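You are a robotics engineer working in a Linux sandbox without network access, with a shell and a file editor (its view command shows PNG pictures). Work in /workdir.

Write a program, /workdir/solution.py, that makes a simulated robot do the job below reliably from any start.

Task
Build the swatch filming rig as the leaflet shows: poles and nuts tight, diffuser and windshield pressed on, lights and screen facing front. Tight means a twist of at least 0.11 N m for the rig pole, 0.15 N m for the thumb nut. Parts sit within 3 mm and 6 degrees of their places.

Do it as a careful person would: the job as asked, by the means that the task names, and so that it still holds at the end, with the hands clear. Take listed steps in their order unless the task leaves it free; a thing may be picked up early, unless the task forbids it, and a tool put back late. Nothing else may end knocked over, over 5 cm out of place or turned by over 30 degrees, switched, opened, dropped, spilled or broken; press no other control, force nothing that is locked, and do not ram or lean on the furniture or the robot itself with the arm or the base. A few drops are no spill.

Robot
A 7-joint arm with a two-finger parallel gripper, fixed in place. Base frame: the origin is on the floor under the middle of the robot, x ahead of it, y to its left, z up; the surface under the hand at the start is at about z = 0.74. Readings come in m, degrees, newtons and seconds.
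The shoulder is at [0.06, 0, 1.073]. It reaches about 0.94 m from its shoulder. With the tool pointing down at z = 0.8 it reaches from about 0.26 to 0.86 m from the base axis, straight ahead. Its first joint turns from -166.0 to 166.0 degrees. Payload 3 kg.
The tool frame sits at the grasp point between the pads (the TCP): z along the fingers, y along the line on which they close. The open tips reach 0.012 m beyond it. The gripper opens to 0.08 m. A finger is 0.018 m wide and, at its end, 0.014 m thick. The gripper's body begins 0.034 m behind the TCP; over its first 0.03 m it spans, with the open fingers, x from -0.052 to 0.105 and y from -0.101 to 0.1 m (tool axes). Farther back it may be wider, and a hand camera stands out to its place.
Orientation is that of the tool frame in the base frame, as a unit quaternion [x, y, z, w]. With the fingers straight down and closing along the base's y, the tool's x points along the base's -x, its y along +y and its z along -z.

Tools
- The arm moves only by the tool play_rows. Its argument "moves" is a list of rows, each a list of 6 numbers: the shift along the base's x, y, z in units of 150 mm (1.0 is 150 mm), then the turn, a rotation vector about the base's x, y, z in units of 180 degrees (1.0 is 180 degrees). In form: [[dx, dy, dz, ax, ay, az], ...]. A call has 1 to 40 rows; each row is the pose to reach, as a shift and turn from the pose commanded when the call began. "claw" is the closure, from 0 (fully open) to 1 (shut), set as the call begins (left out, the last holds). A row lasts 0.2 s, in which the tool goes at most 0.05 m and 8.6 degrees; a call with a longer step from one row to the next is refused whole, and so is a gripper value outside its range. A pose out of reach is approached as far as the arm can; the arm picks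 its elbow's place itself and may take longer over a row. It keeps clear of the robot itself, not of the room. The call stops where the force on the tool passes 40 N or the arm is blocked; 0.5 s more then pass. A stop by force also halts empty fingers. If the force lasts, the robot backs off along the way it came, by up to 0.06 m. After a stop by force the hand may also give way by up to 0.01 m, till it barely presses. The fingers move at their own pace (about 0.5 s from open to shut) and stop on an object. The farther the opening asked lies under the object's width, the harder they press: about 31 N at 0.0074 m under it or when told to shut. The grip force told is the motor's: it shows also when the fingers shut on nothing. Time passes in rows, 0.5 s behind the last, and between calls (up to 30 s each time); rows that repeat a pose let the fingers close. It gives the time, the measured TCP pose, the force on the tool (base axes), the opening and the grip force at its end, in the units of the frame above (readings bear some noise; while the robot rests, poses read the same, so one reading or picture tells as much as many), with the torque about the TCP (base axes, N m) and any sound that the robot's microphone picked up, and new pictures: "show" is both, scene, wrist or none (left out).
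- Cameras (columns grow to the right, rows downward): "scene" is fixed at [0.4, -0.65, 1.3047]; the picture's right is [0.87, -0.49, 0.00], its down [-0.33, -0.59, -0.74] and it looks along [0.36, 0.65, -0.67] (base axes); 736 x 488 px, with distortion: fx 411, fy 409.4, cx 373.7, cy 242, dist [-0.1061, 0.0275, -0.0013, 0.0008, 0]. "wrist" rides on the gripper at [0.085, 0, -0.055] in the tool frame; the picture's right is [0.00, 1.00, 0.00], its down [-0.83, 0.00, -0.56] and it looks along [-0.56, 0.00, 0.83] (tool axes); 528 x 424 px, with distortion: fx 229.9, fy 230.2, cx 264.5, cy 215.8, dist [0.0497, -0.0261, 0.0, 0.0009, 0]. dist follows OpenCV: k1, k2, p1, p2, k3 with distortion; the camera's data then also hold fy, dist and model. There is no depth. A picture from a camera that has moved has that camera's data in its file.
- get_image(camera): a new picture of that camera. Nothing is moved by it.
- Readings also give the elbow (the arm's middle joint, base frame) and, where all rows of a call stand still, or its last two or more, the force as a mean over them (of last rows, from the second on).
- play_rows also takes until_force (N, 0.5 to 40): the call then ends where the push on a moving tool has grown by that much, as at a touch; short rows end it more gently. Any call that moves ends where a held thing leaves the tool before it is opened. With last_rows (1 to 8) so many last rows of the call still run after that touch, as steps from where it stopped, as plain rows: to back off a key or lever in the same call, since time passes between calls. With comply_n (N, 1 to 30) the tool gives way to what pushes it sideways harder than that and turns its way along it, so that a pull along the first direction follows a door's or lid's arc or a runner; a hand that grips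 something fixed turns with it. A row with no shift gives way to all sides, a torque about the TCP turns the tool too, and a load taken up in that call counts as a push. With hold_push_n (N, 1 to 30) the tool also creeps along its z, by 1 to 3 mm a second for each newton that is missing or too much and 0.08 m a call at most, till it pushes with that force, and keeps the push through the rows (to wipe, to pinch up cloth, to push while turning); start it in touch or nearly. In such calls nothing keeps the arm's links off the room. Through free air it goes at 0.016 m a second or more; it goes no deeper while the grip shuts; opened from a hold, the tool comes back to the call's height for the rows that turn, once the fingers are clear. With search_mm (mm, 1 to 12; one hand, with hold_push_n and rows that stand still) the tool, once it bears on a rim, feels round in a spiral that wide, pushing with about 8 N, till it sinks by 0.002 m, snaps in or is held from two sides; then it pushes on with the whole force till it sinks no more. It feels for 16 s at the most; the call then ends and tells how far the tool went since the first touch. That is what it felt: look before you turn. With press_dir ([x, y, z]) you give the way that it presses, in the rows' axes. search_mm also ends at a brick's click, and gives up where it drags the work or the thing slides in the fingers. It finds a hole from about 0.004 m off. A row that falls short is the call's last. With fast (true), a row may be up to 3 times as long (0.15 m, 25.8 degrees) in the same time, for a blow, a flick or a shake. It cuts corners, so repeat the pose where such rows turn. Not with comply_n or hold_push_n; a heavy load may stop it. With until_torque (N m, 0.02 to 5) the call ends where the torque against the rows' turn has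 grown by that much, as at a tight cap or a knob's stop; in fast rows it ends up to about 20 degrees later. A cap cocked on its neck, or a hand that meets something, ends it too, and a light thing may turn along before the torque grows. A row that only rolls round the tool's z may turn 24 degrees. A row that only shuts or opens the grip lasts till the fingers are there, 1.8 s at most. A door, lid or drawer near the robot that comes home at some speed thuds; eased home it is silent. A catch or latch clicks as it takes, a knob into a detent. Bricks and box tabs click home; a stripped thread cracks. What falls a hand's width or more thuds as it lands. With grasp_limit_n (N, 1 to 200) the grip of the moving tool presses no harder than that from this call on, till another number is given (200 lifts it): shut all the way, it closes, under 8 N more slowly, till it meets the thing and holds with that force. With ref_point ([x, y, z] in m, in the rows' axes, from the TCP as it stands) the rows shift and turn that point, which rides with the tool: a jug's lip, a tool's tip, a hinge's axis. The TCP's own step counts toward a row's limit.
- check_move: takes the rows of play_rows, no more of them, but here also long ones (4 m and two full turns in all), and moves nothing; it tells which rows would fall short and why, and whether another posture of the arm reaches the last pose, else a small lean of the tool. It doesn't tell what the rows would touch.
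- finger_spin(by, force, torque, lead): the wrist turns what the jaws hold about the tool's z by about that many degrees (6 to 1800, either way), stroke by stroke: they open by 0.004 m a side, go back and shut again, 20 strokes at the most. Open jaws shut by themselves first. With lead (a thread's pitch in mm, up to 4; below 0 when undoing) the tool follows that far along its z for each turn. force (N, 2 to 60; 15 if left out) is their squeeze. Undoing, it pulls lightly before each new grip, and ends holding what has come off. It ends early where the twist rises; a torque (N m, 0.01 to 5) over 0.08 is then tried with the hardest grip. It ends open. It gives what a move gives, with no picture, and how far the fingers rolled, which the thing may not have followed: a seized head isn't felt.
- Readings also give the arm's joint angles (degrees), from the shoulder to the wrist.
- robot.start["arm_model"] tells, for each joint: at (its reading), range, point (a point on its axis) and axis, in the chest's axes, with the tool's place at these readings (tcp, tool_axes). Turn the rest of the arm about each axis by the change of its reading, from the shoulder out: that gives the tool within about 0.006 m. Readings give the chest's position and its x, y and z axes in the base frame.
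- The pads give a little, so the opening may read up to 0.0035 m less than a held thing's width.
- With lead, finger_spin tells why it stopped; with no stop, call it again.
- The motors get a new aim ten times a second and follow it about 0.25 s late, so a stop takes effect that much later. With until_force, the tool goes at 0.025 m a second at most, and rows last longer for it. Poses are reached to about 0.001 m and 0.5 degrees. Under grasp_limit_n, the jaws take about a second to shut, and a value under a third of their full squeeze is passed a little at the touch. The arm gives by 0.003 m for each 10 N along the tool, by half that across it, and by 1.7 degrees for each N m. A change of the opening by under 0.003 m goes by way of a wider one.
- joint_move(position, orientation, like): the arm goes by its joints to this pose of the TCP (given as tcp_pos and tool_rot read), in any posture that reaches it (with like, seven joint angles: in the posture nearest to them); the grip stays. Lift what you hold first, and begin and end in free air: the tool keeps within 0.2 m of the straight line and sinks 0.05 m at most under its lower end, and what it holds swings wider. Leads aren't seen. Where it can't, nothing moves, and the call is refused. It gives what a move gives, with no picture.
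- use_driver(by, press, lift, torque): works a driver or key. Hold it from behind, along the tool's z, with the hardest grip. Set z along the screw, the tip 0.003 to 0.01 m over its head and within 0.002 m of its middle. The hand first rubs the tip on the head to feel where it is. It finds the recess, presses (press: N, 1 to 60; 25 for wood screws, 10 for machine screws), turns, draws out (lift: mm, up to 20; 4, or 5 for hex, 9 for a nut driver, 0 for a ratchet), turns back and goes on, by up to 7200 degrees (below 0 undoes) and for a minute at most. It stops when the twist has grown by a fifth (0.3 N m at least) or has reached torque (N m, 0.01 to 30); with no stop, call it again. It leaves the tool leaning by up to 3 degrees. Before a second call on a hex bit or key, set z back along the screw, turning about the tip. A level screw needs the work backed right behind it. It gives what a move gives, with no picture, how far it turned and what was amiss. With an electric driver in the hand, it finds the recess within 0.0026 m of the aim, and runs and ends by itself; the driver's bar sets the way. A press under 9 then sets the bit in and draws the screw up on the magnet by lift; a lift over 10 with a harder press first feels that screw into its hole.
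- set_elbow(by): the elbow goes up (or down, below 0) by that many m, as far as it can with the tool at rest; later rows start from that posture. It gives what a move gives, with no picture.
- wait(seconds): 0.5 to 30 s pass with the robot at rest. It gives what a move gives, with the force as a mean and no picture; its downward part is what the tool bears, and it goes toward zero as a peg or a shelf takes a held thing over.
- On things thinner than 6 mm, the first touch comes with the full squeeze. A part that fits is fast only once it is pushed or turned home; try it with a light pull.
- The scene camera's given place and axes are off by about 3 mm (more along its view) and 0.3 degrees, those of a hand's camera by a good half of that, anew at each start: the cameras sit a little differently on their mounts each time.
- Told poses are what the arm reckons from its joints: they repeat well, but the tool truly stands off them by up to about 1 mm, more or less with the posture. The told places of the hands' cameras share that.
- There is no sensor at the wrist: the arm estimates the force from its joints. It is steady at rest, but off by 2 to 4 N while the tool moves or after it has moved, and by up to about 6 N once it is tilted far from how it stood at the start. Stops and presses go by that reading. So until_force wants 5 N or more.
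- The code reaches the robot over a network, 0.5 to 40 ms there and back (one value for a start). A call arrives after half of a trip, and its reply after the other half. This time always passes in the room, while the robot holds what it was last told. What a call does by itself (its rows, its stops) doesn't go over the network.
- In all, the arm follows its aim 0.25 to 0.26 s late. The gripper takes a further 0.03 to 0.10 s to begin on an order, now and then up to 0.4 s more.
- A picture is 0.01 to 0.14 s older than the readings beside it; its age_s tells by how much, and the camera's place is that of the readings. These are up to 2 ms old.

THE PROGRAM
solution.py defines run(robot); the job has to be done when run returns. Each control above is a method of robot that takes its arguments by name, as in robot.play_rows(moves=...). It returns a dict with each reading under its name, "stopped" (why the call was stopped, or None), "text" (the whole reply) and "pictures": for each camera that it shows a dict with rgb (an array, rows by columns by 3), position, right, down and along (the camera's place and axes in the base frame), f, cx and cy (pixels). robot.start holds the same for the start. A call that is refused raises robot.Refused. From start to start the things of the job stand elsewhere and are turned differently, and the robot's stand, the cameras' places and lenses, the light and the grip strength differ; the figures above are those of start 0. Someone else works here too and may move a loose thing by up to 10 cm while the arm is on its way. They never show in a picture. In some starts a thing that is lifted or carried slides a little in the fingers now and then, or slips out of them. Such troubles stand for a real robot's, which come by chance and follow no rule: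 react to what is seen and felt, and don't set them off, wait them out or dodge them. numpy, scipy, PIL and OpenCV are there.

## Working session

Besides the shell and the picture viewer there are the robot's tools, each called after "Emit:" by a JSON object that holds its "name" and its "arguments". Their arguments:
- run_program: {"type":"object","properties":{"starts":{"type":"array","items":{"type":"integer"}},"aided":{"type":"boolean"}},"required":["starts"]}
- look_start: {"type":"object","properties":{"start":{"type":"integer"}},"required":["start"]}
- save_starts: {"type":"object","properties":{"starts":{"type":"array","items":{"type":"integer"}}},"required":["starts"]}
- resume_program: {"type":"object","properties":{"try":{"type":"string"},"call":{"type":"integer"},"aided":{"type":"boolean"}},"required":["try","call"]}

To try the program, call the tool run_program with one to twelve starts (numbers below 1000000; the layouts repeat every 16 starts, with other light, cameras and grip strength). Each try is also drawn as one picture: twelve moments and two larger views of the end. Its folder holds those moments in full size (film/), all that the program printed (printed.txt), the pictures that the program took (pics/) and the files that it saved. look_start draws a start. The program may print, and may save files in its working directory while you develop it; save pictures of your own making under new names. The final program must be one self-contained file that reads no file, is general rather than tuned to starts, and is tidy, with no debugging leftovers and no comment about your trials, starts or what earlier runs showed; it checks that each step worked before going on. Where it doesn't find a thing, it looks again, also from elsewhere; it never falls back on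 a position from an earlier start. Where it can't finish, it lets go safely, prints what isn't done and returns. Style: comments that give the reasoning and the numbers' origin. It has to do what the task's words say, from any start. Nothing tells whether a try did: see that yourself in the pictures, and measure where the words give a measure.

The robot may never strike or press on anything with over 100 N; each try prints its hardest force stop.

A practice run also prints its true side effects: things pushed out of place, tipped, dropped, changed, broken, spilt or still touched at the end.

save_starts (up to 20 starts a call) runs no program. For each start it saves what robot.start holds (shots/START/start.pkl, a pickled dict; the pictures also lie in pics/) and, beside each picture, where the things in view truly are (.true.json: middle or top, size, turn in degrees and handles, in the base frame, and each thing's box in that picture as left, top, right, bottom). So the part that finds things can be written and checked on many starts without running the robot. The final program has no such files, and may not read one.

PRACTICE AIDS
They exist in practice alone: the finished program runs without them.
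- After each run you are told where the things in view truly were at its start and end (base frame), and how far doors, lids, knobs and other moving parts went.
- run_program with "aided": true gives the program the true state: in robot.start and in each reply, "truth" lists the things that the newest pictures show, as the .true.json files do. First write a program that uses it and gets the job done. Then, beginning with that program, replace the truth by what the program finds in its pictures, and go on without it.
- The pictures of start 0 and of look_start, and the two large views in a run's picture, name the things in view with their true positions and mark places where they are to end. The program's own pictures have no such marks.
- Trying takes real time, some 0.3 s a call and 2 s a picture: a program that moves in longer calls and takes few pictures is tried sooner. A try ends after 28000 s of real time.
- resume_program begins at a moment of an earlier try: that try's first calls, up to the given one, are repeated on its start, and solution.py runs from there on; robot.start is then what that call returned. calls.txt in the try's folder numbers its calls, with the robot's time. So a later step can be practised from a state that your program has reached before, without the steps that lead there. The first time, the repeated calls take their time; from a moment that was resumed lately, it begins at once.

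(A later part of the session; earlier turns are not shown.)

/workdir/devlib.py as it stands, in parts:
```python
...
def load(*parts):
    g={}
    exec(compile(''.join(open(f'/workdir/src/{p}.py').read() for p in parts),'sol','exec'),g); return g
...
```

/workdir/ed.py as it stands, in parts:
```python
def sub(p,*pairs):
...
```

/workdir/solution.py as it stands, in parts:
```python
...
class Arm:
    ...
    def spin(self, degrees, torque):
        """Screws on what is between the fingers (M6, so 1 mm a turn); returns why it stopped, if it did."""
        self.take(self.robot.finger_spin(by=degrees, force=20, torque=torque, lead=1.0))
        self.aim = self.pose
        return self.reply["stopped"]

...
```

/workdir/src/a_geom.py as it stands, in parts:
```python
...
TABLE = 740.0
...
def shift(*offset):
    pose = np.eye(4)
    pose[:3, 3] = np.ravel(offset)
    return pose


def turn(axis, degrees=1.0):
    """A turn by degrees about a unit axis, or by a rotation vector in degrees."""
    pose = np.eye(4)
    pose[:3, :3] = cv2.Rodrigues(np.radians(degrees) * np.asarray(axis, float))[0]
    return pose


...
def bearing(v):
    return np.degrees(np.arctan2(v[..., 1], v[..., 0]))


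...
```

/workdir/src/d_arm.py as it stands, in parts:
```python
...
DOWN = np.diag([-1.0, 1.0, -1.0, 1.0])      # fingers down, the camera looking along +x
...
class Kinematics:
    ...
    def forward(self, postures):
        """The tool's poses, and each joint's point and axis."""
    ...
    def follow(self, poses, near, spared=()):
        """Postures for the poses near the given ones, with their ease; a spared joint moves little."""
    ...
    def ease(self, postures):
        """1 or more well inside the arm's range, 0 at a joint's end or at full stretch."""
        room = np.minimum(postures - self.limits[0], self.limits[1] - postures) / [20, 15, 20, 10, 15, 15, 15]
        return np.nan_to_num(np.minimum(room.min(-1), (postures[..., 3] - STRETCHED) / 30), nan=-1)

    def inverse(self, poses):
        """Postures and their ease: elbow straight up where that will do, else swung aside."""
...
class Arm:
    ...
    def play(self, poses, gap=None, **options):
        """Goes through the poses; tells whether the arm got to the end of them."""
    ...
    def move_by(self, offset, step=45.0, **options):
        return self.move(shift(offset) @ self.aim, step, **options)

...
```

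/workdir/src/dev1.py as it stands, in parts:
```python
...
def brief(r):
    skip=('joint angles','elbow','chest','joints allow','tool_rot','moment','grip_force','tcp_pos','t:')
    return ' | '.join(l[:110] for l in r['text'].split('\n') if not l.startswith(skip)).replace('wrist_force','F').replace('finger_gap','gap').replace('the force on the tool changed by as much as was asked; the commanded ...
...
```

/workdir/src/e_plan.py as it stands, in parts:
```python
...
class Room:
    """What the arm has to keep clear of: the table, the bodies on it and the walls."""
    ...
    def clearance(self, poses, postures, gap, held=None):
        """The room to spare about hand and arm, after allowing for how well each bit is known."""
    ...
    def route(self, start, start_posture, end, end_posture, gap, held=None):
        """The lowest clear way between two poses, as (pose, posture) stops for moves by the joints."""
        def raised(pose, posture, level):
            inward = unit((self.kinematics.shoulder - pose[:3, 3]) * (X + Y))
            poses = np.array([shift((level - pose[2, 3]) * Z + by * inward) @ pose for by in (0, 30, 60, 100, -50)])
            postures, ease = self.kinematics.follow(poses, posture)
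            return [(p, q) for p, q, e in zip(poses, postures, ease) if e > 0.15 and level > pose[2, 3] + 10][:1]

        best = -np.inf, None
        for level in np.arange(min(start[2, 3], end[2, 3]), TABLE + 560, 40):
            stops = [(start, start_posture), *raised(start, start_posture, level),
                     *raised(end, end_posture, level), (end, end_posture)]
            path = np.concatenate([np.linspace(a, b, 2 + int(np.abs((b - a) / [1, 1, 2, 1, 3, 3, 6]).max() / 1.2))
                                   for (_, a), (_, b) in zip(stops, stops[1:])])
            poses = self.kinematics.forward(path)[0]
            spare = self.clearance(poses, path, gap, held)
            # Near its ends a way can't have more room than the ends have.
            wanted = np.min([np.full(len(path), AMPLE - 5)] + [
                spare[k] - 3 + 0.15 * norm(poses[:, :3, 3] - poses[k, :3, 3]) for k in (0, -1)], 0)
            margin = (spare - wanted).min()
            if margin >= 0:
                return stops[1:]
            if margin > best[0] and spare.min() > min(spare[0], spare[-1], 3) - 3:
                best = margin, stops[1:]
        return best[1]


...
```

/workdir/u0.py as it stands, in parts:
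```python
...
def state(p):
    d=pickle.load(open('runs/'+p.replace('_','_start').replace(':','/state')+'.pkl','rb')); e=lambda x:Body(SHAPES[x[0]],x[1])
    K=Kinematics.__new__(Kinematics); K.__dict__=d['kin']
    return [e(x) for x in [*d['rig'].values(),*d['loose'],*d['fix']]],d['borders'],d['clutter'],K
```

```bash
cd /workdir; cat src/dev1.py; cat x_dif2.py; cat u0.py; cat mk1.sh lg.sh w8.py w5.py
```

```text
import pickle,time,traceback,os
np.set_printoptions(precision=2,suppress=True,linewidth=200)
KINDS={k.name:k for k in list(globals().values()) if isinstance(k,Kind)}
SHAPES={n:k for n,k in list(globals().items()) if isinstance(k,Shape) and n.isupper()}
NAME={id(k):n for n,k in SHAPES.items()}
def brief(r):
    skip=('joint angles','elbow','chest','joints allow','tool_rot','moment','grip_force','tcp_pos','t:')
    return ' | '.join(l[:110] for l in r['text'].split('\n') if not l.startswith(skip)).replace('wrist_force','F').replace('finger_gap','gap').replace('the force on the tool changed by as much as was asked; the commanded pose now lies on the','FORCE')
class Spy:
    def __init__(s,robot): s.r=robot; s.start=robot.start; s.Refused=robot.Refused; s.n=0; s.truth=robot.start.get('truth') or []; s.pic=None
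    def __getattr__(s,n):
        def call(**k):
            s.n+=1
            try: r=getattr(s.r,n)(**k)
            except s.Refused as e: print('   !',s.n,n,'REFUSED',e); raise
            if n=='get_image': s.truth=r.get('truth') or []; s.pic=r['pictures'][k['camera']]
            elif r['stopped'] and 'as was asked' not in r['text'] and n!='finger_spin' or 'heard' in r['text'] or 'reach' in r['text']: print('   !',s.n,n,brief(r))
            return r
        return call
_fit=fit
QUIET=[0]
def fit(bodies,views,*a,**k):
    m=_fit(bodies,views,*a,**k)
    if not QUIET[0]: print('   fit',NAME.get(id(bodies[0].shape)),len(bodies),len(views),m)
    return m
def quiet(f):
    def g(*a,**k):
        QUIET[0]+=1
        try: return f(*a,**k)
        finally: QUIET[0]-=1
    return g
settle=quiet(settle); Builder.lean_on_rig=quiet(Builder.lean_on_rig)
_find=Search.find
def find(s,kind,others):
    r,f=_find(s,kind,others); print('  FIND',kind.name,len(s.views),'%.2f'%r,f and (f[0].middle.round(),round(bearing(f[0].pose[:3,0])),f[0].pose[2,:3].round(),len(f))); return r,f
Search.find=find
class Dev(Builder):
    last={}
    def look(s):
        v=super().look(); c=dict(s.robot.pic); c.update(n=s.robot.n,joints=s.arm.joints,tool=s.arm.pose,gap=s.arm.gap,truth=s.robot.truth,mount=s.mount.told@s.mount.error,told=s.mount.told,held=s.held and (NAME[id(s.held.shape)],s.held.pose),bodies=[(NAME[id(b.shape)],b.pose) for b in s.bodies()],by=traceback.extract_stack()[-2].name)
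        c['rgb']=cv2.imencode('.png',np.ascontiguousarray(c['rgb']))[1]; pickle.dump(c,open('shots.pkl','ab'))
        if s.held:
            b=Body(s.held.shape,s.arm.pose@s.held.pose); t=s.near(b)
            if t: print('   look',s.robot.n,'held true-est',(1000*np.array(t['centre'])-b.middle)@s.arm.pose[:3,:3],'tilt',t['tilt'],'est %.0f'%angle(b.pose[:3,2],Z),'gap %.1f'%s.arm.gap)
        for t in s.robot.truth:
            L=s.last.setdefault(t['name'],[]); p=1000*np.array(t['centre'])
            if not(s.held and s.held.shape.name==t['name']) and min([norm(p-q) for q in L]+[norm(p-b.middle) for n,b in s.rig.items() if n!='foot']+[99])>8:
                if len(L)>=1+(t['name'] in('rig pole','thumb nut')): print('  TRUE MOVE',s.robot.n,t['name'],L[-1],p,t['tilt'],'tcp',s.arm.pose[:3,3].round())
                L.append(p)
        return v
    def near(s,b):
        T=[t for t in s.robot.truth if t['name']==b.shape.name]
        return min(T,key=lambda t:norm(1000*np.array(t['centre'])-b.middle)) if T else None
    def note(s,tag,goal):
        if tag=='slid': return
        if tag=='on': return print('   on rig',s.robot.n,goal[0],np.array(goal[1]),goal[2])
        if tag=='peg':
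            t=s.near(goal)
            if t:
                print('   peg',s.robot.n,'true',t['yaw']%90,'est %.0f'%(bearing(goal.pose[:3,0])%90))
            return
        if s.held: s.kind=s.held.shape; print('  ',tag,s.robot.n,*difference(goal,s.arm.pose@s.held.pose),brief(s.arm.reply))
        if tag=='down' and s.robot.truth: s.look()
        if tag!='spin':
            b=Body(s.kind,goal); t=s.near(b); f=s.near(s.foot); R=s.foot.pose[:3,:3]
            if t: print('  ',tag,'true-goal',(1000*np.array(t['centre'])-b.middle)@R,t['yaw'],t['tilt'],f and ('foot',(1000*np.array(f['centre'])-s.foot.middle)@R,f['yaw'],f['tilt']))
    def confirm(s,part,view):
        sh=np.mgrid[-4:5:2,-4:5:2,:1].reshape(3,-1).T
        print('   confirm',s.robot.n,*['%s%s=%.0f'%('*'*(b is part),NAME[id(b.shape)][:5].lower(),100*rate(b,[view],s.bodies(),sh).max()) for b in [s.foot,*s.loose] if s.in_plain_view(b,view,400)])
        super().confirm(part,view)
    def approach(s,part,plan):
        T=part.pose@plan.tool; print(' pick',part.shape.name,s.robot.n,'cost %.1f tilt %.0f gap %.0f'%(plan.cost,angle(T[:3,2],-Z),plan.gap),plan.tool[:3,3].round(),plan.posture.round(),plan.way,plan.target is not None and plan.target[:3,3].round())
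        super().approach(part,plan)
    def advance(s,steps):
        s.save(); print('STEP',steps[0].name,s.robot.n,s.arm.reply['t'],time.ctime()[11:19],flush=True)
        if steps[0].name==STOP: raise KeyboardInterrupt
        super().advance(steps)
    troubles=0
    def recover(s):
        s.save(); print('RECOVER',s.robot.n); s.troubles+=1
        if s.troubles>PATIENCE: raise KeyboardInterrupt
        super().recover()
    def save(s):
        def e(b): return b and (NAME[id(b.shape)],b.pose)
        pickle.dump(dict(n=s.robot.n,told=s.mount.told,error=s.mount.error,rig={n:e(b) for n,b in s.rig.items()},seats=s.seats,loose=list(map(e,s.loose)),fix=list(map(e,s.fixtures)),held=e(s.held),width=s.width,borders=s.borders,clutter=s.clutter,aim=s.arm.aim,joints=s.arm.joints,kin=s.kinematics.__dict__),open('state%d.pkl'%s.robot.n,'wb'))
    def restore(s,p):
        def e(x): return x and Body(SHAPES[x[0]],x[1])
        d=pickle.load(open(p,'rb')); s.robot.n=d['n']; s.mount.told,s.mount.error=d['told'],d['error']; s.arm.aim=d['aim']; s.kinematics.__dict__=d['kin']
        s.rig={n:e(x) for n,x in d['rig'].items()}; s.seats=d['seats']; s.loose=list(map(e,d['loose'])); s.fixtures=list(map(e,d['fix'])); s.borders,s.clutter,s.held,s.width=d['borders'],d['clutter'],e(d['held']),d['width']
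def run(robot):
    robot=Spy(robot)
    if RESUME: robot.start={**pickle.load(open('/workdir/shots/0/start.pkl','rb')),**{k:v for k,v in robot.start.items() if k!='pictures'}}
    b=Dev(robot)
    try:
        b.restore(RESUME) if RESUME else b.survey()
        b.save(); print('mount',b.mount.error[:3,3],rotvec(b.mount.error),len(b.clutter),robot.n,time.ctime()[11:19])
        HOOK(b)
        b.build()
        b.save(); print('DONE',robot.n,time.ctime()[11:19])
    except BaseException: print(traceback.format_exc())
    print(' '*2500)
PATIENCE=4; RESUME=None; STOP=None; CHEAT=False; HOOK=lambda b:None
RESUME='/workdir/runs/028_start63/state468.pkl'
def HOOK(b):
    arm=b.arm; f=open('/workdir/runs/028_start63/shots.pkl','rb')
    while True:
        c=pickle.load(f)
        if c['n']==497: break
    for body,(n,p) in zip(b.rig.values(),c['bodies']): body.pose=p
    b.loose=[p for p in b.loose if p.shape is not DIFFUSER]; b.held=Body(DIFFUSER,c['held'][1]); b.width=18; arm.aim=arm.pose; b.robot.n=497
    R0=ring=b.rig['ring light'].pose; R=R0[:3,:3]
    def tell(tag):
        F=np.array(arm.reply.get('mean force',arm.reply['wrist_force']))@R
        b.look(); T={t['name']:t for t in b.robot.truth}
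        r,d=[carry(inv(R0),1000*np.array(T[n]['centre'])) for n in('ring light','diffuser ring')]
        t=np.degrees(np.arcsin((9.5-r[2])/98.5)); rel=carry(inv(leaning(R0,-t*X))@R0,d)-[r[0]*1.43,0,21.5]
        print('X',tag,b.robot.n,'F',F.round(1),'ring',r.round(1),T['ring light']['tilt'],T['ring light']['yaw'],'dif',rel.round(1),T['diffuser ring']['tilt'],arm.joints.round())
    tell('down'); before=arm.pose@b.held.pose; print('X tool in ring',(inv(R0)@arm.pose)[:3].round(2).tolist())
    lower_edge = leaning(ring, -(RING_LEAN + 1.5) * X) @ shift(0, -DIFFUSER_RADIUS, RING_FACE + 0.5)
    hold = shift(DIFFUSER_RADIUS * Y) @ turn(Z, bearing((inv(ring) @ before)[:3, 0])) @ inv(b.held.pose)
    def tool(height, tilt): return lower_edge @ shift(height * Y) @ turn(X, tilt) @ hold
    height = (inv(lower_edge) @ arm.pose @ inv(hold))[1, 3]; print('X h',height)
    print('X',arm.play([tool(height + 0.3, tilt) for tilt in spread(0, 8, 0.5)[::-1]])); tell('flat')
    b.held = None
    arm.stay(3, gap=30); tell('open')
    for k in range(3): arm.move_by(10 * ring[:3, 2], 4); tell('away')
    raise KeyboardInterrupt
from devlib import *; import time,os
from mont import mont,up
PARTS=['a_geom','b_parts','c_view','d_arm','e_plan']+(['f_find'] if os.path.exists('src/f_find.py') else [])
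G=load(*PARTS); globals().update(G)
np.set_printoptions(precision=2,suppress=True,linewidth=200)
KINDS={k.name:k for k in G.values() if isinstance(k,Kind)}
SHAPES={n:k for n,k in G.items() if isinstance(k,Shape) and n.isupper()}
NAME={id(k):n for n,k in SHAPES.items()}
W2=pickle.load(open('worlds2.pkl','rb'))
def world(i): return [Body(SHAPES[n],p) for n,p in W2[i%16][0]]
def survey(st,cal=True):
    S=loadall(SURV[st]); V=[]; m=None
    for c in S:
        if c['tag']=='scene': v=View(c,Mount(c,np.eye(4)),np.eye(4))
        else:
            T=told_pose(dict(tcp_pos=c['tcp'],tool_rot=c['rot'])); m=m or Mount(c,T); v=View(c,m,T,[Body(hand_in_view(80),T)])
        v.tag=c['tag']; v.truth=c['truth']; V.append(v)
    if cal:
        p=f'/tmp/mount{st}.npy'
        if os.path.exists(p): m.error[:]=np.load(p)
        else: calibrate([b for b in world(st) if b.shape is FOOT],[v for v in V if v.tag in('high','low')]); np.save(p,m.error)
    return V
def build_views(run):
    out=[]
    for c in loadall(f'runs/{run.replace("_","_start")}/shots.pkl'):
        m=Mount(c,c['tool']); m.told=c['mount']
        cov=[Body(hand_in_view(round(c['gap'])),c['tool'])]+([Body(SHAPES[c['held'][0]],c['tool']@c['held'][1])] if c['held'] else [])
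        v=View(c,m,c['tool'],cov); v.n=c['n']; v.truth=c['truth']; v.bodies=[Body(SHAPES[n],p) for n,p in c['bodies']]; v.held=c['held'] and cov[1]; out.append(v)
    return out
def face(v,pose,o,ex,ey,xr,yr,s=6,grid=10,gamma=.6):
    A,B=np.meshgrid(np.arange(xr[0],xr[1],1/s),np.arange(yr[1],yr[0],-1/s))
    P=carry(pose,np.array(o)+A[...,None]*ex+B[...,None]*ey)
    im=(np.clip(cv2.remap(v.rgb,v.project(P),None,cv2.INTER_CUBIC)*.85,0,1)**gamma*255).astype(np.uint8)
    for x in range(int(np.ceil(xr[0]/grid))*grid,xr[1],grid):
        for y in range(int(np.ceil(yr[0]/grid))*grid,yr[1],grid): cv2.drawMarker(im,(int((x-xr[0])*s),int((yr[1]-y)*s)),(0,255,0),0,4)
        cv2.putText(im,str(x),(int((x-xr[0])*s)-8,12),0,0.35,(0,255,255))
    for y in range(int(np.ceil(yr[0]/grid))*grid,yr[1],grid): cv2.putText(im,str(y),(0,int((yr[1]-y)*s)+4),0,0.35,(0,255,255))
    return im
def plan_view(B,bo=(),cl=np.zeros((0,3)),c=None,half=560,s=0.6,label=''):
    c=[b for b in B if b.shape is FOOT][0].middle if c is None else c; n=int(2*half*s); im=np.full((n,n,3),255,np.uint8)
    def px(P): return np.c_[(c[1]-P[:,1]+half)*s,(c[0]-P[:,0]+half)*s].astype(int)
    def put(P,f):
        P=P[np.argsort(P[:,2])]
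        for p,z in zip(px(P),P[:,2]): cv2.circle(im,(int(p[0]),int(p[1])),1,f(min((z-740)/160,1)),-1)
    put(np.concatenate([b.points for b in B]),lambda h:(int(170-170*h),int(170-170*h),int(170+85*h)))
    put(cl,lambda h:(255,int(200-200*h),0)); put(np.array([[60,0,900.]]),lambda h:(0,160,0))
    for nn,o in bo:
        p=px(np.array([nn*o+k*2000*np.cross(Z,nn) for k in(-1,1)])); cv2.line(im,tuple(map(int,p[0])),tuple(map(int,p[1])),(0,160,0))
    cv2.putText(im,label,(4,16),0,.6,(0,0,0)); return im
def state(p):
    d=pickle.load(open('runs/'+p.replace('_','_start').replace(':','/state')+'.pkl','rb')); e=lambda x:Body(SHAPES[x[0]],x[1])
    K=Kinematics.__new__(Kinematics); K.__dict__=d['kin']
    return [e(x) for x in [*d['rig'].values(),*d['loose'],*d['fix']]],d['borders'],d['clutter'],K
cat src/a_geom.py src/b_parts.py src/c_view.py src/d_arm.py src/e_plan.py src/f_find.py src/g_build.py src/dev1.py - > solution.py
# usage: lg.sh run_start from to [grep]
sed -n "/${2:-.}/,/${3:-ZZZ}/p" runs/$(echo $1 | sed 's/_/_start/')/printed.txt | grep -v '^  File\|^    [a-z~^ ]\|^ *$' | grep -E "${4:-.}" | sed 's/  */ /g; s/ sd .*//; s/t: [0-9.]* | p: [^|]*| //; s/F: [^|]*| mean force/mF/; s/stopped in row/row/; s/FORCE ro/FORCE/; s/array//; s/\(gap [0-9]*\..\)[0-9]*/\1/' | cut -c1-${5:-170}
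from u0 import *
for r,n in (('028_56',478),('028_55',375),('028_49',513),('028_54',643),('028_62',675)):
    B,bo,cl,K=state(f'{r}:{n}'); d=pickle.load(open('runs/'+r.replace('_','_start')+f'/state{n}.pkl','rb')); T=d['aim']
    q=K.inverse(T)[0]; q=K.follow(T,q)[0][0]; R=Room(K,B,bo,cl); print(r,q.round())
    p=T[:3,3]*(X+Y)+1120*Z
    for roll in (-180,90):
        E=shift(p)@turn(Z,bearing(p-K.shoulder)-roll)@DOWN; qe=K.inverse(E)[0][0]
        st=R.route(T,q,E,qe,80); print('  ',qe.round(),st and len(st))
    P=K.every_posture(T[None])[0]; P=P[K.ease(P)>0]; print(P[::max(1,len(P)//4)].round())
from u0 import *
for n in (103,198):
    B,bo,cl,K=state('026_51:%d'%n)
    g=lambda k:[b for b in B if b.shape is k][0]; bat,ph,foot=g(BATTERY),g(PHONE),g(FOOT)
    R=lambda *w:Room(K,[b for b in B if b not in w],bo,cl)
    r=R(bat); a=r.grasp_costs(BATTERY,bat.pose,True)[0]; b=r.grasp_costs(BATTERY,foot.pose@STEPS[0].seat,False)[0]
    print(a.min(),np.isfinite(a).sum(),b.min(),np.isfinite(b).sum(),(a+b).min(),r.free_spots(BATTERY.radius))
    G=grasps_of(BATTERY)
    for c in (a,b): print(sorted({(int(w),round(np.degrees(np.arctan2(p[1,2]+p[0,2],-p[2,2])))) for p,w in zip(G.poses[np.isfinite(c)],G.width[np.isfinite(c)])}))
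    p=plan_transfer(r,bat,foot.pose@STEPS[0].seat,False); print(p.cost)
mont([plan_view(B,bo,cl,half=580,s=.5)[...,::-1],plan_view(B,bo,cl,bat.middle,200,1.44)[...,::-1]],'pics/a.png',2)
```

```bash
cd /workdir; ls runs/028_start56 | head -40; sed -n 470,482p runs/028_start56/calls.txt | cut -c1-400; sh lg.sh 028_56 "STEP diffuser" "ZZZ" . 200 | head -40; python3 - <<'E'
import pickle
s=pickle.load(open('shots/0/start.pkl','rb')); print(s['arm_model']['range'])
E
```

```text
calls.txt
film
film.png
pics
printed.txt
shots.pkl
solution.py
state119.pkl
state153.pkl
state190.pkl
state229.pkl
state268.pkl
state300.pkl
state334.pkl
state372.pkl
state406.pkl
state446.pkl
state478.pkl
state479.pkl
state480.pkl
state481.pkl
state482.pkl
state49.pkl
state83.pkl
470 1188.7 s get_image
471 1196.4 s play_rows
472 1201.1 s play_rows
473 1203.1 s play_rows
474 1203.1 s get_image
475 1207.1 s play_rows
476 1208.4 s play_rows
477 1210.5 s play_rows
478 1211.6 s play_rows
479 1213.5 s play_rows
480 1215.4 s play_rows
481 1217.4 s play_rows
482 1219.0 s play_rows
STEP diffuser 446 1148.3 23:18:46
 pick diffuser ring 446 cost 2.7 tilt 0 gap 30 [-50. 0. 15.] [ 31. 43. -0. 106. 0. 31. -59.] None False
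 confirm 452 *diffu=46
 fit DIFFUSER 1 1 [-0.67 -0.03 0.41 -0. -0. -0. ]
 confirm 455 *diffu=59
 fit DIFFUSER 1 2 [ 0.32 0.01 0.16 -0. -0. -0. ]
 confirm 457 *diffu=64
 fit DIFFUSER 1 3 [-0.04 -0.01 0.16 -0. -0. -0. ]
 confirm 459 *diffu=60
 fit DIFFUSER 1 4 [ 0.02 -0.03 0.11 -0. 0. -0. ]
 look 462 held true-est [-0.28 1.13 0.41] tilt 0 est 0 gap 18.0
 look 468 held true-est [-0.16 0.62 1.49] tilt 90 est 90 gap 18.0
 look 470 held true-est [-1. 0.86 1.68] tilt 90 est 90 gap 18.0
 fit DIFFUSER 1 1 [-0.02 0.37 -0.48 -0.32 0.16 -0.06]
 fit DIFFUSER 1 1 [ 1.02 0.42 -4.27 -1.96 4.81 -1.09]
 fit DIFFUSER 1 1 [-0.18 -0.54 0.55 0.7 0.33 0.2 ]
 fit DIFFUSER 1 1 [ 1.07 1.36 -3.37 -0.81 3.45 -0.9 ]
 fit DIFFUSER 1 1 [ 0.22 -0.32 -0.39 -0.22 -1.12 -0.11]
 fit DIFFUSER 1 1 [ 2.24 0.37 -5.25 -2.75 2.53 -0.45]
 fit DIFFUSER 1 1 [ 0.51 0.16 -1.77 -0.97 1.28 -0.47]
 fit DIFFUSER 1 1 [ 0.59 -1.02 -2.72 -2.38 0.31 -0.32]
 fit DIFFUSER 1 1 [-0.21 0.18 -0.95 0.24 2.27 -0.84]
 fit DIFFUSER 1 1 [ 0.75 -0.43 -2.28 -1.84 -0.39 -0.18]
 fit DIFFUSER 1 1 [ 0.56 -0.1 -2.51 -0.93 1.3 -0.42]
 fit DIFFUSER 1 1 [ 0.14 -0.48 -0.38 0.17 -0.15 0.09]
 fit DIFFUSER 1 1 [ 0.63 0.91 -1.71 0.15 2.37 0.07]
 fit DIFFUSER 1 1 [-0.31 0.09 0.28 0.27 1.73 -0.4 ]
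 fit DIFFUSER 1 1 [ 0.74 0.04 -2.12 -0.69 1.77 0.2 ]
 fit DIFFUSER 1 1 [-0.1 -0. -0.18 0.36 1.56 -0.27]
 fit DIFFUSER 1 1 [ 0.97 -0.36 -2.79 -2.04 0.13 0.31]
 fit DIFFUSER 1 1 [ 0.1 -0.26 -1.67 -0.4 0.55 -0.85]
 fit DIFFUSER 1 1 [-0.3 -0.16 0.68 0.07 -1.31 0.09]
 fit DIFFUSER 1 1 [ 0.51 0.36 -3.41 -1.37 2.25 -0.1 ]
 fit DIFFUSER 1 1 [-0.05 -0.37 -0.76 -0.54 3.46 -0.5 ]
 fit DIFFUSER 1 1 [ 1.33 0.54 -4.11 -1.71 2.62 1.01]
 fit DIFFUSER 1 1 [ 0.11 0.53 -0.55 0.46 1.96 0.1 ]
 fit DIFFUSER 1 1 [ 0.53 -0.23 -1.89 -1.07 -0.27 0.39]
 fit DIFFUSER 1 1 [ 0.44 -0.62 -2.06 -1.08 -0.59 -0.29]
 fit DIFFUSER 1 1 [-0.27 -0.73 0.48 -0.25 -2. 0.57]
 fit DIFFUSER 1 1 [ 0.16 -1.09 -3.11 -2.28 1.93 -1.21]
[[-164.0, 164.0], [-99.0, 99.0], [-164.0, 164.0], [6.0, 174.0], [-164.0, 164.0], [-33.0, 179.0], [-209.0, 119.0]]
```

```bash
cd /workdir; cat > w8.py <<'E'
from u0 import *
for r,n in (('028_56',478),('028_55',375),('028_49',513),('028_54',643),('028_62',675)):
    B,bo,cl,K=state(f'{r}:{n}'); d=pickle.load(open('runs/'+r.replace('_','_start')+f'/state{n}.pkl','rb')); T=d['aim']
    q0=K.inverse(T)[0]; q0=K.follow(T,q0)[0][0]; R=Room(K,B,bo,cl); print(r,q0.round(),T[:3,3].round(),T[:3,2].round(1),T[:3,0].round(1),d['held'] and d['held'][0])
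    p=T[:3,3]*(X+Y)+1120*Z
    E=shift(p)@turn(Z,bearing(p-K.shoulder)-90)@DOWN; qe=K.inverse(E)[0][0]
    rng=np.random.default_rng(0)
    Q,e=K.follow(np.tile(T,(300,1,1)),q0+rng.normal(0,25,(300,7))); Q=Q[e>=0]; Q=Q[np.argsort(Q[:,4])]; Q=Q[np.linspace(0,len(Q)-1,6).astype(int)]
    for q in Q:
        t=time.time(); st=R.route(T,q,E,qe,80); print('  ',q.round(),'%.2f'%K.ease(q),R.clearance(T[None],q[None],80),st and len(st),'%.1fs'%(time.time()-t))
E
python3 w8.py
```

```text
028_56 [-77.   8.  63. 144. 155.  47.  21.] [615. -86. 981.] [ 1.   0.1 -0.2] [ 0.2 -0.2  1. ] None
   [-79.   9.  65. 144. 155.  47.  21.] 0.60 [25.] 2 0.3s
   [-86.  12.  72. 143. 155.  45.  17.] 0.60 [25.] 2 0.3s
   [-48.   4.  34. 144. 155.  49.  26.] 0.59 [25.] 2 0.2s
   [-93.  20.  78. 142. 156.  42.   9.] 0.56 [25.] None 0.3s
   [-97.  31.  81. 141. 157.  38.  -2.] 0.47 [25.] None 0.3s
   [-101.   55.   83.  139.  164.   30.  -31.] 0.00 [25.] None 0.4s
028_55 [ -14.  -19.   63.  155.  148.   24. -139.] [387. 301. 945.] [ 0.5  0.6 -0.6] [-0.4 -0.5 -0.8] None
   [ -28.  -54.   85.  161.  139.   46. -101.] 1.30 [25.] 1 0.1s
   [ -24.  -34.   77.  158.  142.   33. -120.] 1.47 [25.] 1 0.1s
   [ -18.  -23.   68.  156.  146.   26. -133.] 1.19 [25.] 1 0.1s
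   [ -12.  -17.   60.  155.  150.   23. -142.] 0.96 [25.] 1 0.0s
   [  -1.  -13.   48.  154.  153.   21. -150.] 0.72 [25.] 1 0.0s
   [-121.    9.  164.  152.  164.   16. -171.] 0.00 [25.] 2 0.3s
028_49 [-37.   3.  18. 146. 155.  50.  27.] [ 597. -131.  981.] [ 1.   0.  -0.2] [ 0.2 -0.3  1. ] None
   [-89.   7.  70. 145. 155.  48.  22.] 0.62 [25.] 2 0.3s
   [-63.   3.  44. 146. 155.  50.  26.] 0.61 [25.] 2 0.3s
   [-48.   3.  30. 146. 155.  50.  27.] 0.60 [25.] 2 0.3s
   [-37.   3.  19. 146. 155.  50.  27.] 0.60 [25.] 2 0.3s
   [-20.   2.   2. 146. 155.  51.  28.] 0.60 [25.] 2 0.3s
   [-107.  -44.   95.  150.  163.   66.   65.] 0.07 [25.] 2 0.3s
028_54 [-73.  20.  62. 144. 162.  49. -97.] [619. -54. 945.] [ 1.   0.1 -0.2] [-0.1  1.   0. ] None
   [ -80.   25.   68.  143.  162.   48. -103.] 0.15 [25.] None 0.5s
   [ -78.   23.   66.  143.  162.   48. -101.] 0.15 [25.] 2 0.1s
   [-75.  21.  63. 143. 162.  49. -98.] 0.15 [25.] 2 0.5s
   [ -86.   34.   72.  142.  162.   45. -112.] 0.14 [25.] None 0.6s
   [-50.  12.  40. 144. 162.  52. -88.] 0.11 [25.] 2 0.3s
   [ -93.   54.   77.  141.  164.   39. -133.] 0.00 [25.] None 0.5s
028_62 [ -16.  -15.    0.  164. -157.   51.  -12.] [ 486. -160.  993.] [ 0.8 -0.5 -0.2] [ 0.1 -0.1  1. ] None
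   [  48.  -43.  -75.  167. -164.   64.  -47.] 0.02 [25.] 2 0.3s
   [   3.  -16.  -20.  164. -157.   53.  -17.] 0.45 [25.] 2 0.3s
   [ -11.  -15.   -4.  164. -157.   51.  -13.] 0.47 [25.] 2 0.3s
   [ -21.  -15.    6.  164. -157.   51.  -10.] 0.48 [25.] 2 0.3s
   [ -30.  -15.   16.  163. -157.   50.   -8.] 0.48 [25.] 2 0.3s
   [ -43.  -17.   30.  163. -157.   48.   -4.] 0.49 [25.] 2 0.3s
```

```bash
cd /workdir; cat > /tmp/e.py <<'E'
from ed import sub
sub('src/e_plan.py',('''        best = -np.inf, None
        for level in np.arange(min(start[2, 3]''','''            path = np.concatenate'''),'''        def strayed(posture):
            postures = posture + chance.uniform(-30, 30, (12, 7))
            postures = np.clip(postures, *self.kinematics.limits + [[10], [-10]])
            postures[:, 3] = np.clip(postures[:, 3], 60, 150)
            return max(zip(self.kinematics.forward(postures)[0], postures), key=lambda stop: stop[0][2, 3])

        def ways():
            for level in np.arange(min(start[2, 3], end[2, 3]), TABLE + 560, 40):
                yield *raised(start, start_posture, level), *raised(end, end_posture, level)
            # Near a joint's end the hand can't rise as it stands; then stops are picked at random.
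            for _ in range(200 * (best[1] is None)):
                yield strayed(start_posture), strayed(end_posture)

        best, chance = (-np.inf, None), np.random.default_rng(0)
        for way in ways():
            stops = [(start, start_posture), *way, (end, end_posture)]
            path = np.concatenate''')
E
cat ed.py; PYTHONPATH=. python3 /tmp/e.py; sed -n '/def route/,/^def cheapest/p' src/e_plan.py; python3 w8.py
```

```text
def sub(p,*pairs):
    p='/workdir/src/'+p+'.py'; s=open(p).read()
    for a,b in zip(pairs[::2],pairs[1::2]):
        if isinstance(a,tuple):
            i=s.index(a[0]); j=s.index(a[1],i) if a[1] else len(s); s=s[:i]+b+s[j:]
        else:
            assert s.count(a)==1,(p,a,s.count(a)); s=s.replace(a,b)
    open(p,'w').write(s)
    def route(self, start, start_posture, end, end_posture, gap, held=None):
        """The lowest clear way between two poses, as (pose, posture) stops for moves by the joints."""
        def raised(pose, posture, level):
            inward = unit((self.kinematics.shoulder - pose[:3, 3]) * (X + Y))
            poses = np.array([shift((level - pose[2, 3]) * Z + by * inward) @ pose for by in (0, 30, 60, 100, -50)])
            postures, ease = self.kinematics.follow(poses, posture)
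            return [(p, q) for p, q, e in zip(poses, postures, ease) if e > 0.15 and level > pose[2, 3] + 10][:1]

        best = -np.inf, None
        for level in np.arange(min(start[2, 3], end[2, 3]), TABLE + 560, 40):
            stops = [(start, start_posture), *raised(start, start_posture, level),
                     *raised(end, end_posture, level), (end, end_posture)]
            path = np.concatenate([np.linspace(a, b, 2 + int(np.abs((b - a) / [1, 1, 2, 1, 3, 3, 6]).max() / 1.2))
                                   for (_, a), (_, b) in zip(stops, stops[1:])])
            poses = self.kinematics.forward(path)[0]
            spare = self.clearance(poses, path, gap, held)
            # Near its ends a way can't have more room than the ends have.
            wanted = np.min([np.full(len(path), AMPLE - 5)] + [
                spare[k] - 3 + 0.15 * norm(poses[:, :3, 3] - poses[k, :3, 3]) for k in (0, -1)], 0)
            margin = (spare - wanted).min()
            if margin >= 0:
                return stops[1:]
            if margin > best[0] and spare.min() > min(spare[0], spare[-1], 3) - 3:
                best = margin, stops[1:]
        return best[1]


def cheapest(plans):
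028_56 [-77.   8.  63. 144. 155.  47.  21.] [615. -86. 981.] [ 1.   0.1 -0.2] [ 0.2 -0.2  1. ] None
   [-79.   9.  65. 144. 155.  47.  21.] 0.60 [25.] 2 0.3s
   [-86.  12.  72. 143. 155.  45.  17.] 0.60 [25.] 2 0.2s
   [-48.   4.  34. 144. 155.  49.  26.] 0.59 [25.] 2 0.2s
   [-93.  20.  78. 142. 156.  42.   9.] 0.56 [25.] None 0.3s
   [-97.  31.  81. 141. 157.  38.  -2.] 0.47 [25.] None 0.3s
   [-101.   55.   83.  139.  164.   30.  -31.] 0.00 [25.] None 0.5s
028_55 [ -14.  -19.   63.  155.  148.   24. -139.] [387. 301. 945.] [ 0.5  0.6 -0.6] [-0.4 -0.5 -0.8] None
   [ -28.  -54.   85.  161.  139.   46. -101.] 1.30 [25.] 1 0.1s
   [ -24.  -34.   77.  158.  142.   33. -120.] 1.47 [25.] 1 0.0s
   [ -18.  -23.   68.  156.  146.   26. -133.] 1.19 [25.] 1 0.0s
   [ -12.  -17.   60.  155.  150.   23. -142.] 0.96 [25.] 1 0.0s
   [  -1.  -13.   48.  154.  153.   21. -150.] 0.72 [25.] 1 0.0s
   [-121.    9.  164.  152.  164.   16. -171.] 0.00 [25.] 2 0.1s
028_49 [-37.   3.  18. 146. 155.  50.  27.] [ 597. -131.  981.] [ 1.   0.  -0.2] [ 0.2 -0.3  1. ] None
   [-89.   7.  70. 145. 155.  48.  22.] 0.62 [25.] 2 0.2s
   [-63.   3.  44. 146. 155.  50.  26.] 0.61 [25.] 2 0.2s
   [-48.   3.  30. 146. 155.  50.  27.] 0.60 [25.] 2 0.2s
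   [-37.   3.  19. 146. 155.  50.  27.] 0.60 [25.] 2 0.2s
   [-20.   2.   2. 146. 155.  51.  28.] 0.60 [25.] 2 0.2s
   [-107.  -44.   95.  150.  163.   66.   65.] 0.07 [25.] 2 0.2s
028_54 [-73.  20.  62. 144. 162.  49. -97.] [619. -54. 945.] [ 1.   0.1 -0.2] [-0.1  1.   0. ] None
   [ -80.   25.   68.  143.  162.   48. -103.] 0.15 [25.] None 0.4s
   [ -78.   23.   66.  143.  162.   48. -101.] 0.15 [25.] 2 0.1s
   [-75.  21.  63. 143. 162.  49. -98.] 0.15 [25.] 2 0.3s
   [ -86.   34.   72.  142.  162.   45. -112.] 0.14 [25.] None 0.4s
   [-50.  12.  40. 144. 162.  52. -88.] 0.11 [25.] 2 0.3s
   [ -93.   54.   77.  141.  164.   39. -133.] 0.00 [25.] None 0.5s
028_62 [ -16.  -15.    0.  164. -157.   51.  -12.] [ 486. -160.  993.] [ 0.8 -0.5 -0.2] [ 0.1 -0.1  1. ] None
   [  48.  -43.  -75.  167. -164.   64.  -47.] 0.02 [25.] 2 0.3s
   [   3.  -16.  -20.  164. -157.   53.  -17.] 0.45 [25.] 2 0.2s
   [ -11.  -15.   -4.  164. -157.   51.  -13.] 0.47 [25.] 2 0.2s
   [ -21.  -15.    6.  164. -157.   51.  -10.] 0.48 [25.] 2 0.2s
   [ -30.  -15.   16.  163. -157.   50.   -8.] 0.48 [25.] 2 0.2s
   [ -43.  -17.   30.  163. -157.   48.   -4.] 0.49 [25.] 2 0.2sTraceback (most recent call last):
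  File "/tmp/e.py", line 2, in <module>
    sub('src/e_plan.py',('''        best = -np.inf, None
    ~~~^^^^^^^^^^^^^^^^^^^^^^^^^^^^^^^^^^^^^^^^^^^^^^^^^
            for level in np.arange(min(start[2, 3]''','''            path = np.concatenate'''),'''        def strayed(posture):
            ^^^^^^^^^^^^^^^^^^^^^^^^^^^^^^^^^^^^^^^^^^^^^^^^^^^^^^^^^^^^^^^^^^^^^^^^^^^^^^^^^^^^^^^^^^^^^^^^^^^^^^^^^^^^^^^^^^^
    ...<14 lines>...
                stops = [(start, start_posture), *way, (end, end_posture)]
                ^^^^^^^^^^^^^^^^^^^^^^^^^^^^^^^^^^^^^^^^^^^^^^^^^^^^^^^^^^
                path = np.concatenate''')
                ^^^^^^^^^^^^^^^^^^^^^^^^^
  File "/workdir/ed.py", line 2, in sub
    p='/workdir/src/'+p+'.py'; s=open(p).read()
                                 ~~~~^^^
FileNotFoundError: [Errno 2] No such file or directory: '/workdir/src/src/e_plan.py.py'
```

```bash
cd /workdir; sh lg.sh 028_53 "STEP left nut" "ZZZ" "pick|down|spin|!|Trying|FIND|TRUE|look|slide|label|RECOVER|STEP" 220 | head -60
```

```text
STEP left nut 184 467.8 23:04:55
 pick thumb nut 184 cost 0.4 tilt 0 gap 38 [ 0. -0. 16.] [ 23. 31. -0. 129. -0. 19. 23.] None False
 look 198 held true-est [ 0.22 -0.6 -0.05] tilt 0 est 0 gap 24.8
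 look 203 held true-est [0.77 0.25 0.25] tilt 0 est 0 gap 24.8
 look 205 held true-est [ 0.45 -0.68 0.15] tilt 0 est 0 gap 24.8
 slide thumb nut 0.53 0.57 0.58 way 0.2 [ 0.1 -0.1 -0.1] [0. 0.2 0. ]
 down 208 [-0.18 0.02 5.76] [-0.14 -0.09 0.16] F: [0.3, 0.1, -2.8] | gap: 0.0248 | row 5: FORCE
 look 209 held true-est [-0.09 -0.43 -0.25] tilt 0 est 0 gap 24.8
 down true-goal [0.44 0.17 6.01] -58.0 0 ('foot', ([-0.24, 0.05, -0.56]), 80.0, 0)
 ! 210 finger_spin mF: [0.1, -0.74, 0.44] | gap: 0.0 | heard: thud | fingers rolled: 210.0 | strokes: 2 | stopped: the grip shut on nothing
 spin 210 [ 0.33 -0.78 -0.9 ] [ 0. 0.44 -30.47] mF: [0.1, -0.74, 0.44] | gap: 0.0 | heard: thud | fingers rolled: 210.0 | strokes: 2 | stopped: the grip shut on nothing
 TRUE MOVE 213 thumb nut [545. 207. 747.] [380. 350. 747.] 180 tcp [412. 280. 902.]
Trying again: the left nut didn't come tight (the grip shut on nothing).
RECOVER 215
 FIND thumb nut 4 0.83 (([380., 350., 748.]), 0, array([-0., 0., 1.]), 1)
 FIND thumb nut 6 0.76 (([380., 350., 748.]), 0, array([0., 0., 1.]), 1)
label 0.09 0.5313475
STEP left nut 235 560.4 23:06:07
 pick thumb nut 235 cost 0.4 tilt 0 gap 38 [ 0. 0. 16.] [ 25. 36. 0. 119. -0. 25. 40.] None False
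 look 250 held true-est [ 0.19 -0.53 -0.17] tilt 0 est 0 gap 24.5
 look 255 held true-est [ 0.63 -0.06 -0.17] tilt 0 est 0 gap 24.5
 look 257 held true-est [ 0.58 -0.35 -0.37] tilt 0 est 0 gap 24.5
 slide thumb nut 0.54 0.58 0.59 way 0.2 [ 0.2 -0. -0.1] [ 0. -0.4 0. ]
 down 260 [0.12 0.2 5.31] [-0.11 0.14 -0.02] F: [-0.6, -1.0, -0.1] | gap: 0.0245 | row 6: FORCE
 look 261 held true-est [ 0.5 0.37 -0.57] tilt 0 est 0 gap 24.5
 down true-goal [-0.13 -0.61 5.88] 153.0 0 ('foot', ([ 0.16, -0.11, -0.67]), 80.0, 0)
 spin 262 [-0.26 0.2 -2.4 ] [ -0.16 0.19 179.77] mF: [-0.33, 0.04, -1.26] | gap: 0.0389 | fingers rolled: 720.0 | strokes: 5
 spin 264 [-0.03 0.18 -5.3 ] [ 0.7 -0.24 179.54] mF: [0.17, -0.48, 0.22] | gap: 0.0389 | fingers rolled: 720.0 | strokes: 5
 spin 266 [-0.65 0.22 -6.7 ] [ 0.81 -0.98 179.54] mF: [-0.32, -0.31, -0.1] | gap: 0.0389 | fingers rolled: 720.0 | strokes: 5
 spin 268 [-0.23 0.13 -6.8 ] [ 0.83 -0.13 161.14] mF: [-0.66, -0.03, -1.23] | gap: 0.0389 | fingers rolled: 11.0 | strokes: 2 | stopped: the twist at the wrist rose to the torque asked for
 TRUE MOVE 271 thumb nut [380. 350. 747.] [411. 281. 863.] 0 tcp [411. 281. 895.]
STEP right nut 276 750.5 23:09:03
Trying again: the hand can't get at the right nut or its place.
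RECOVER 276
STEP right nut 288 788.2 23:09:45
Trying again: the hand can't get at the right nut or its place.
RECOVER 288
STEP right nut 299 814.4 23:10:12
Trying again: the hand can't get at the right nut or its place.
RECOVER 299
STEP right nut 310 845.7 23:10:47
Trying again: the hand can't get at the right nut or its place.
RECOVER 310
```

```bash
cd /workdir; sed -i "s#sub('src/e_plan.py'#sub('e_plan'#" /tmp/e.py; PYTHONPATH=. python3 /tmp/e.py; python3 w8.py | grep -v " [12] 0\."; cat > x_nut.py <<'E'
RESUME='/workdir/runs/028_start53/state184.pkl'
def HOOK(b):
    arm=b.arm; arm.aim=arm.pose; b.robot.n=209; home=arm.pose
    def tell(tag):
        txt=brief(arm.reply)
        b.robot.get_image(camera='wrist'); T=[t for t in b.robot.truth if t['name'] in('thumb nut',)]
        print('X',tag,b.robot.n,(arm.pose-home)[:3,3],arm.joints[6],txt,[(t['centre'],t['yaw'],t['tilt']) for t in T])
    tell('start')
    for k in range(3):
        arm.play([arm.aim@turn(Z,by)@shift(by/360*Z) for by in (20,40,60,70)]); tell('roll')
    arm.move_by(3*Z,1,until_force=6); tell('pull')
    raise KeyboardInterrupt
E
sh mk1.sh < x_nut.py
```

```text
Traceback (most recent call last):
  File "/workdir/w8.py", line 1, in <module>
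    from u0 import *
  File "/workdir/u0.py", line 4, in <module>
    G=load(*PARTS); globals().update(G)
  File "/workdir/devlib.py", line 4, in load
    exec(compile(''.join(open(f'/workdir/src/{p}.py').read() for p in parts),'sol','exec'),g); return g
         ~~~~~~~^^^^^^^^^^^^^^^^^^^^^^^^^^^^^^^^^^^^^^^^^^^^^^^^^^^^^^^^^^^^^^^^^^^^^^^^^^
  File "sol", line 1129
    path = np.concatenate            path = np.concatenate([np.linspace(a, b, 2 + int(np.abs((b - a) / [1, 1, 2, 1, 3, 3, 6]).max() / 1.2))
                                     ^^^^
SyntaxError: invalid syntax
```

Emit:
{"name": "resume_program", "arguments": {"try": "028_start53", "call": 209, "aided": true}}

```text
start 53: the program crashed; ended at 503 s after 0 calls; force stops 0; side effects: rig nut1 is still touched; picture: runs/030_start53/film.png
truly, at the start (base frame, m): rig foot middle [0.459, 0.37, 0.756], turned 80.0 degrees; cross bar middle [0.575, 0.489, 0.748], turned -44.0 degrees; ring light middle [0.415, 0.621, 0.749], turned -45.0 degrees; microphone middle [0.639, 0.493, 0.774], turned 98.0 degrees; fill light middle [0.694, 0.287, 0.781], turned -41.0 degrees; colour filter middle [0.707, 0.382, 0.769], turned -33.0 degrees; shutter remote middle [0.861, 0.223, 0.765], turned -151.0 degrees; battery pack middle [0.56, 0.081, 0.757], turned 30.0 degrees; phone middle [0.793, 0.311, 0.819], turned -38.0 degrees; rig pole middle [0.196, 0.534, 0.789], turned -81.0 degrees; rig pole middle [0.199, 0.691, 0.789], turned -66.0 degrees; thumb nut middle [0.58, 0.247, 0.747], turned -32.0 degrees; thumb nut middle [0.545, 0.207, 0.747], turned 148.0 degrees; diffuser ring middle [0.303, 0.757, 0.745], turned -136.0 degrees; foam windshield middle [0.62, 0.164, 0.757],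 turned -38.0 degrees; parts block middle [0.674, 0.306, 0.749], turned -41.0 degrees
truly, at the end (base frame, m): rig foot middle [0.458, 0.37, 0.756], turned 80.0 degrees; cross bar middle [0.428, 0.374, 0.847], turned -100.0 degrees; ring light middle [0.415, 0.621, 0.749], turned -45.0 degrees; microphone middle [0.639, 0.493, 0.774], turned 98.0 degrees; fill light middle [0.694, 0.287, 0.781], turned -41.0 degrees; colour filter middle [0.707, 0.382, 0.769], turned -33.0 degrees; shutter remote middle [0.861, 0.223, 0.765], turned -151.0 degrees; battery pack middle [0.439, 0.373, 0.769], turned 80.0 degrees; phone middle [0.793, 0.311, 0.819], turned -38.0 degrees; rig pole middle [0.412, 0.282, 0.814], turned -135.0 degrees; rig pole middle [0.445, 0.469, 0.814], turned -75.0 degrees; thumb nut middle [0.58, 0.247, 0.747], turned -32.0 degrees; thumb nut middle [0.412, 0.282, 0.869], turned -58.0 degrees; diffuser ring middle [0.303, 0.757, 0.745], turned -136.0 degrees; foam windshield middle [0.62, 0.164, 0.757], turned -38.0 degrees; parts block middle [0.674, 0.306, 0.749], turned -41.0 degrees
Traceback (most recent call last):
  File "solution.py", line 1129
    path = np.concatenate            path = np.concatenate([np.linspace(a, b, 2 + int(np.abs((b - a) / [1, 1, 2, 1, 3, 3, 6]).max() / 1.2))
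                                     ^^^^
SyntaxError: invalid syntax
```

```bash
cd /workdir; sed -i 's/path = np.concatenate            path = np.concatenate/path = np.concatenate/' src/e_plan.py; python3 w8.py | grep -v " [12] 0\."; sh mk1.sh < x_nut.py; python3 -m py_compile solution.py
```

```text
028_56 [-77.   8.  63. 144. 155.  47.  21.] [615. -86. 981.] [ 1.   0.1 -0.2] [ 0.2 -0.2  1. ] None
   [-93.  20.  78. 142. 156.  42.   9.] 0.56 [25.] 3 6.6s
   [-97.  31.  81. 141. 157.  38.  -2.] 0.47 [25.] None 6.8s
   [-101.   55.   83.  139.  164.   30.  -31.] 0.00 [25.] 3 7.3s
028_55 [ -14.  -19.   63.  155.  148.   24. -139.] [387. 301. 945.] [ 0.5  0.6 -0.6] [-0.4 -0.5 -0.8] None
028_49 [-37.   3.  18. 146. 155.  50.  27.] [ 597. -131.  981.] [ 1.   0.  -0.2] [ 0.2 -0.3  1. ] None
028_54 [-73.  20.  62. 144. 162.  49. -97.] [619. -54. 945.] [ 1.   0.1 -0.2] [-0.1  1.   0. ] None
   [ -80.   25.   68.  143.  162.   48. -103.] 0.15 [25.] 3 6.8s
   [ -86.   34.   72.  142.  162.   45. -112.] 0.14 [25.] 3 7.4s
   [ -93.   54.   77.  141.  164.   39. -133.] 0.00 [25.] 3 7.7s
028_62 [ -16.  -15.    0.  164. -157.   51.  -12.] [ 486. -160.  993.] [ 0.8 -0.5 -0.2] [ 0.1 -0.1  1. ] None
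```

Emit:
{"name": "resume_program", "arguments": {"try": "028_start53", "call": 209, "aided": true}}

```text
start 53: the program ran to its end; ended at 509 s after 9 calls; force stops 0; side effects: rig nut1 is still touched; picture: runs/031_start53/film.png
truly, at the start (base frame, m): rig foot middle [0.459, 0.37, 0.756], turned 80.0 degrees; cross bar middle [0.575, 0.489, 0.748], turned -44.0 degrees; ring light middle [0.415, 0.621, 0.749], turned -45.0 degrees; microphone middle [0.639, 0.493, 0.774], turned 98.0 degrees; fill light middle [0.694, 0.287, 0.781], turned -41.0 degrees; colour filter middle [0.707, 0.382, 0.769], turned -33.0 degrees; shutter remote middle [0.861, 0.223, 0.765], turned -151.0 degrees; battery pack middle [0.56, 0.081, 0.757], turned 30.0 degrees; phone middle [0.793, 0.311, 0.819], turned -38.0 degrees; rig pole middle [0.196, 0.534, 0.789], turned -81.0 degrees; rig pole middle [0.199, 0.691, 0.789], turned -66.0 degrees; thumb nut middle [0.58, 0.247, 0.747], turned -32.0 degrees; thumb nut middle [0.545, 0.207, 0.747], turned 148.0 degrees; diffuser ring middle [0.303, 0.757, 0.745], turned -136.0 degrees; foam windshield middle [0.62, 0.164, 0.757], turned -38.0 degrees; parts block middle [0.674, 0.306, 0.749], turned -41.0 degrees
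truly, at the end (base frame, m): rig foot middle [0.458, 0.37, 0.756], turned 80.0 degrees; cross bar middle [0.428, 0.374, 0.847], turned -100.0 degrees; ring light middle [0.415, 0.621, 0.749], turned -45.0 degrees; microphone middle [0.639, 0.493, 0.774], turned 98.0 degrees; fill light middle [0.694, 0.287, 0.781], turned -41.0 degrees; colour filter middle [0.707, 0.382, 0.769], turned -33.0 degrees; shutter remote middle [0.861, 0.223, 0.765], turned -151.0 degrees; battery pack middle [0.439, 0.373, 0.769], turned 80.0 degrees; phone middle [0.793, 0.311, 0.819], turned -38.0 degrees; rig pole middle [0.413, 0.281, 0.814], turned -135.0 degrees; rig pole middle [0.445, 0.469, 0.814], turned -75.0 degrees; thumb nut middle [0.58, 0.247, 0.747], turned -32.0 degrees; thumb nut middle [0.413, 0.282, 0.868], turned 93.0 degrees; diffuser ring middle [0.303, 0.757, 0.745], turned -136.0 degrees; foam windshield middle [0.62, 0.164, 0.757], turned -38.0 degrees; parts block middle [0.674, 0.306, 0.749], turned -41.0 degrees
```

```bash
cd /workdir; grep '^X' runs/031_start53/printed.txt | cut -c1-260
```

```text
X start 210 [0. 0. 0.] -115.1 taken [([0.58, 0.247, 0.747], -32.0, 0), ([0.412, 0.282, 0.869], -58.0, 0)]
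X roll 212 [ 0.2  0.  -0.2] -46.2 F: [1.0, 0.1, -4.1] | gap: 0.0248 [([0.58, 0.247, 0.747], -32.0, 0), ([0.413, 0.281, 0.869], -127.0, 0)]
X roll 214 [ 0.3  0.  -0.4] 23.8 F: [-0.1, 0.5, -3.5] | gap: 0.0248 [([0.58, 0.247, 0.747], -32.0, 0), ([0.413, 0.281, 0.868], 163.0, 0)]
X roll 216 [ 0.   0.1 -0.4] 93.6 F: [0.2, 0.0, -3.8] | gap: 0.0248 [([0.58, 0.247, 0.747], -32.0, 0), ([0.413, 0.281, 0.868], 93.0, 0)]
X pull 218 [ 0.1  0.1 -0.4] 93.0 F: [-0.4, -0.6, -1.6] | gap: 0.0248 | stopped in row 3: FORCE ro [([0.58, 0.247, 0.747], -32.0, 0), ([0.413, 0.282, 0.868], 93.0, 0)]
```

```bash
cd /workdir; cat > x_nut.py <<'E'
RESUME='/workdir/runs/028_start53/state184.pkl'
def HOOK(b):
    arm=b.arm; arm.aim=arm.pose; b.robot.n=209; home=arm.pose
    def tell(tag):
        txt=brief(arm.reply)
        b.robot.get_image(camera='wrist'); T=[t for t in b.robot.truth if t['name'] in('thumb nut',)]
        print('X',tag,b.robot.n,arm.reply['t'],(arm.pose-home)[:3,3],arm.joints[6],txt,[(t['centre'],t['yaw'],t['tilt']) for t in T])
    arm.spin(200,0.23); tell('spin')
    arm.spin(520,0.23); tell('spin')
    raise KeyboardInterrupt
E
sh mk1.sh < x_nut.py; python3 -m py_compile solution.py
```

```text
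(no output)
```

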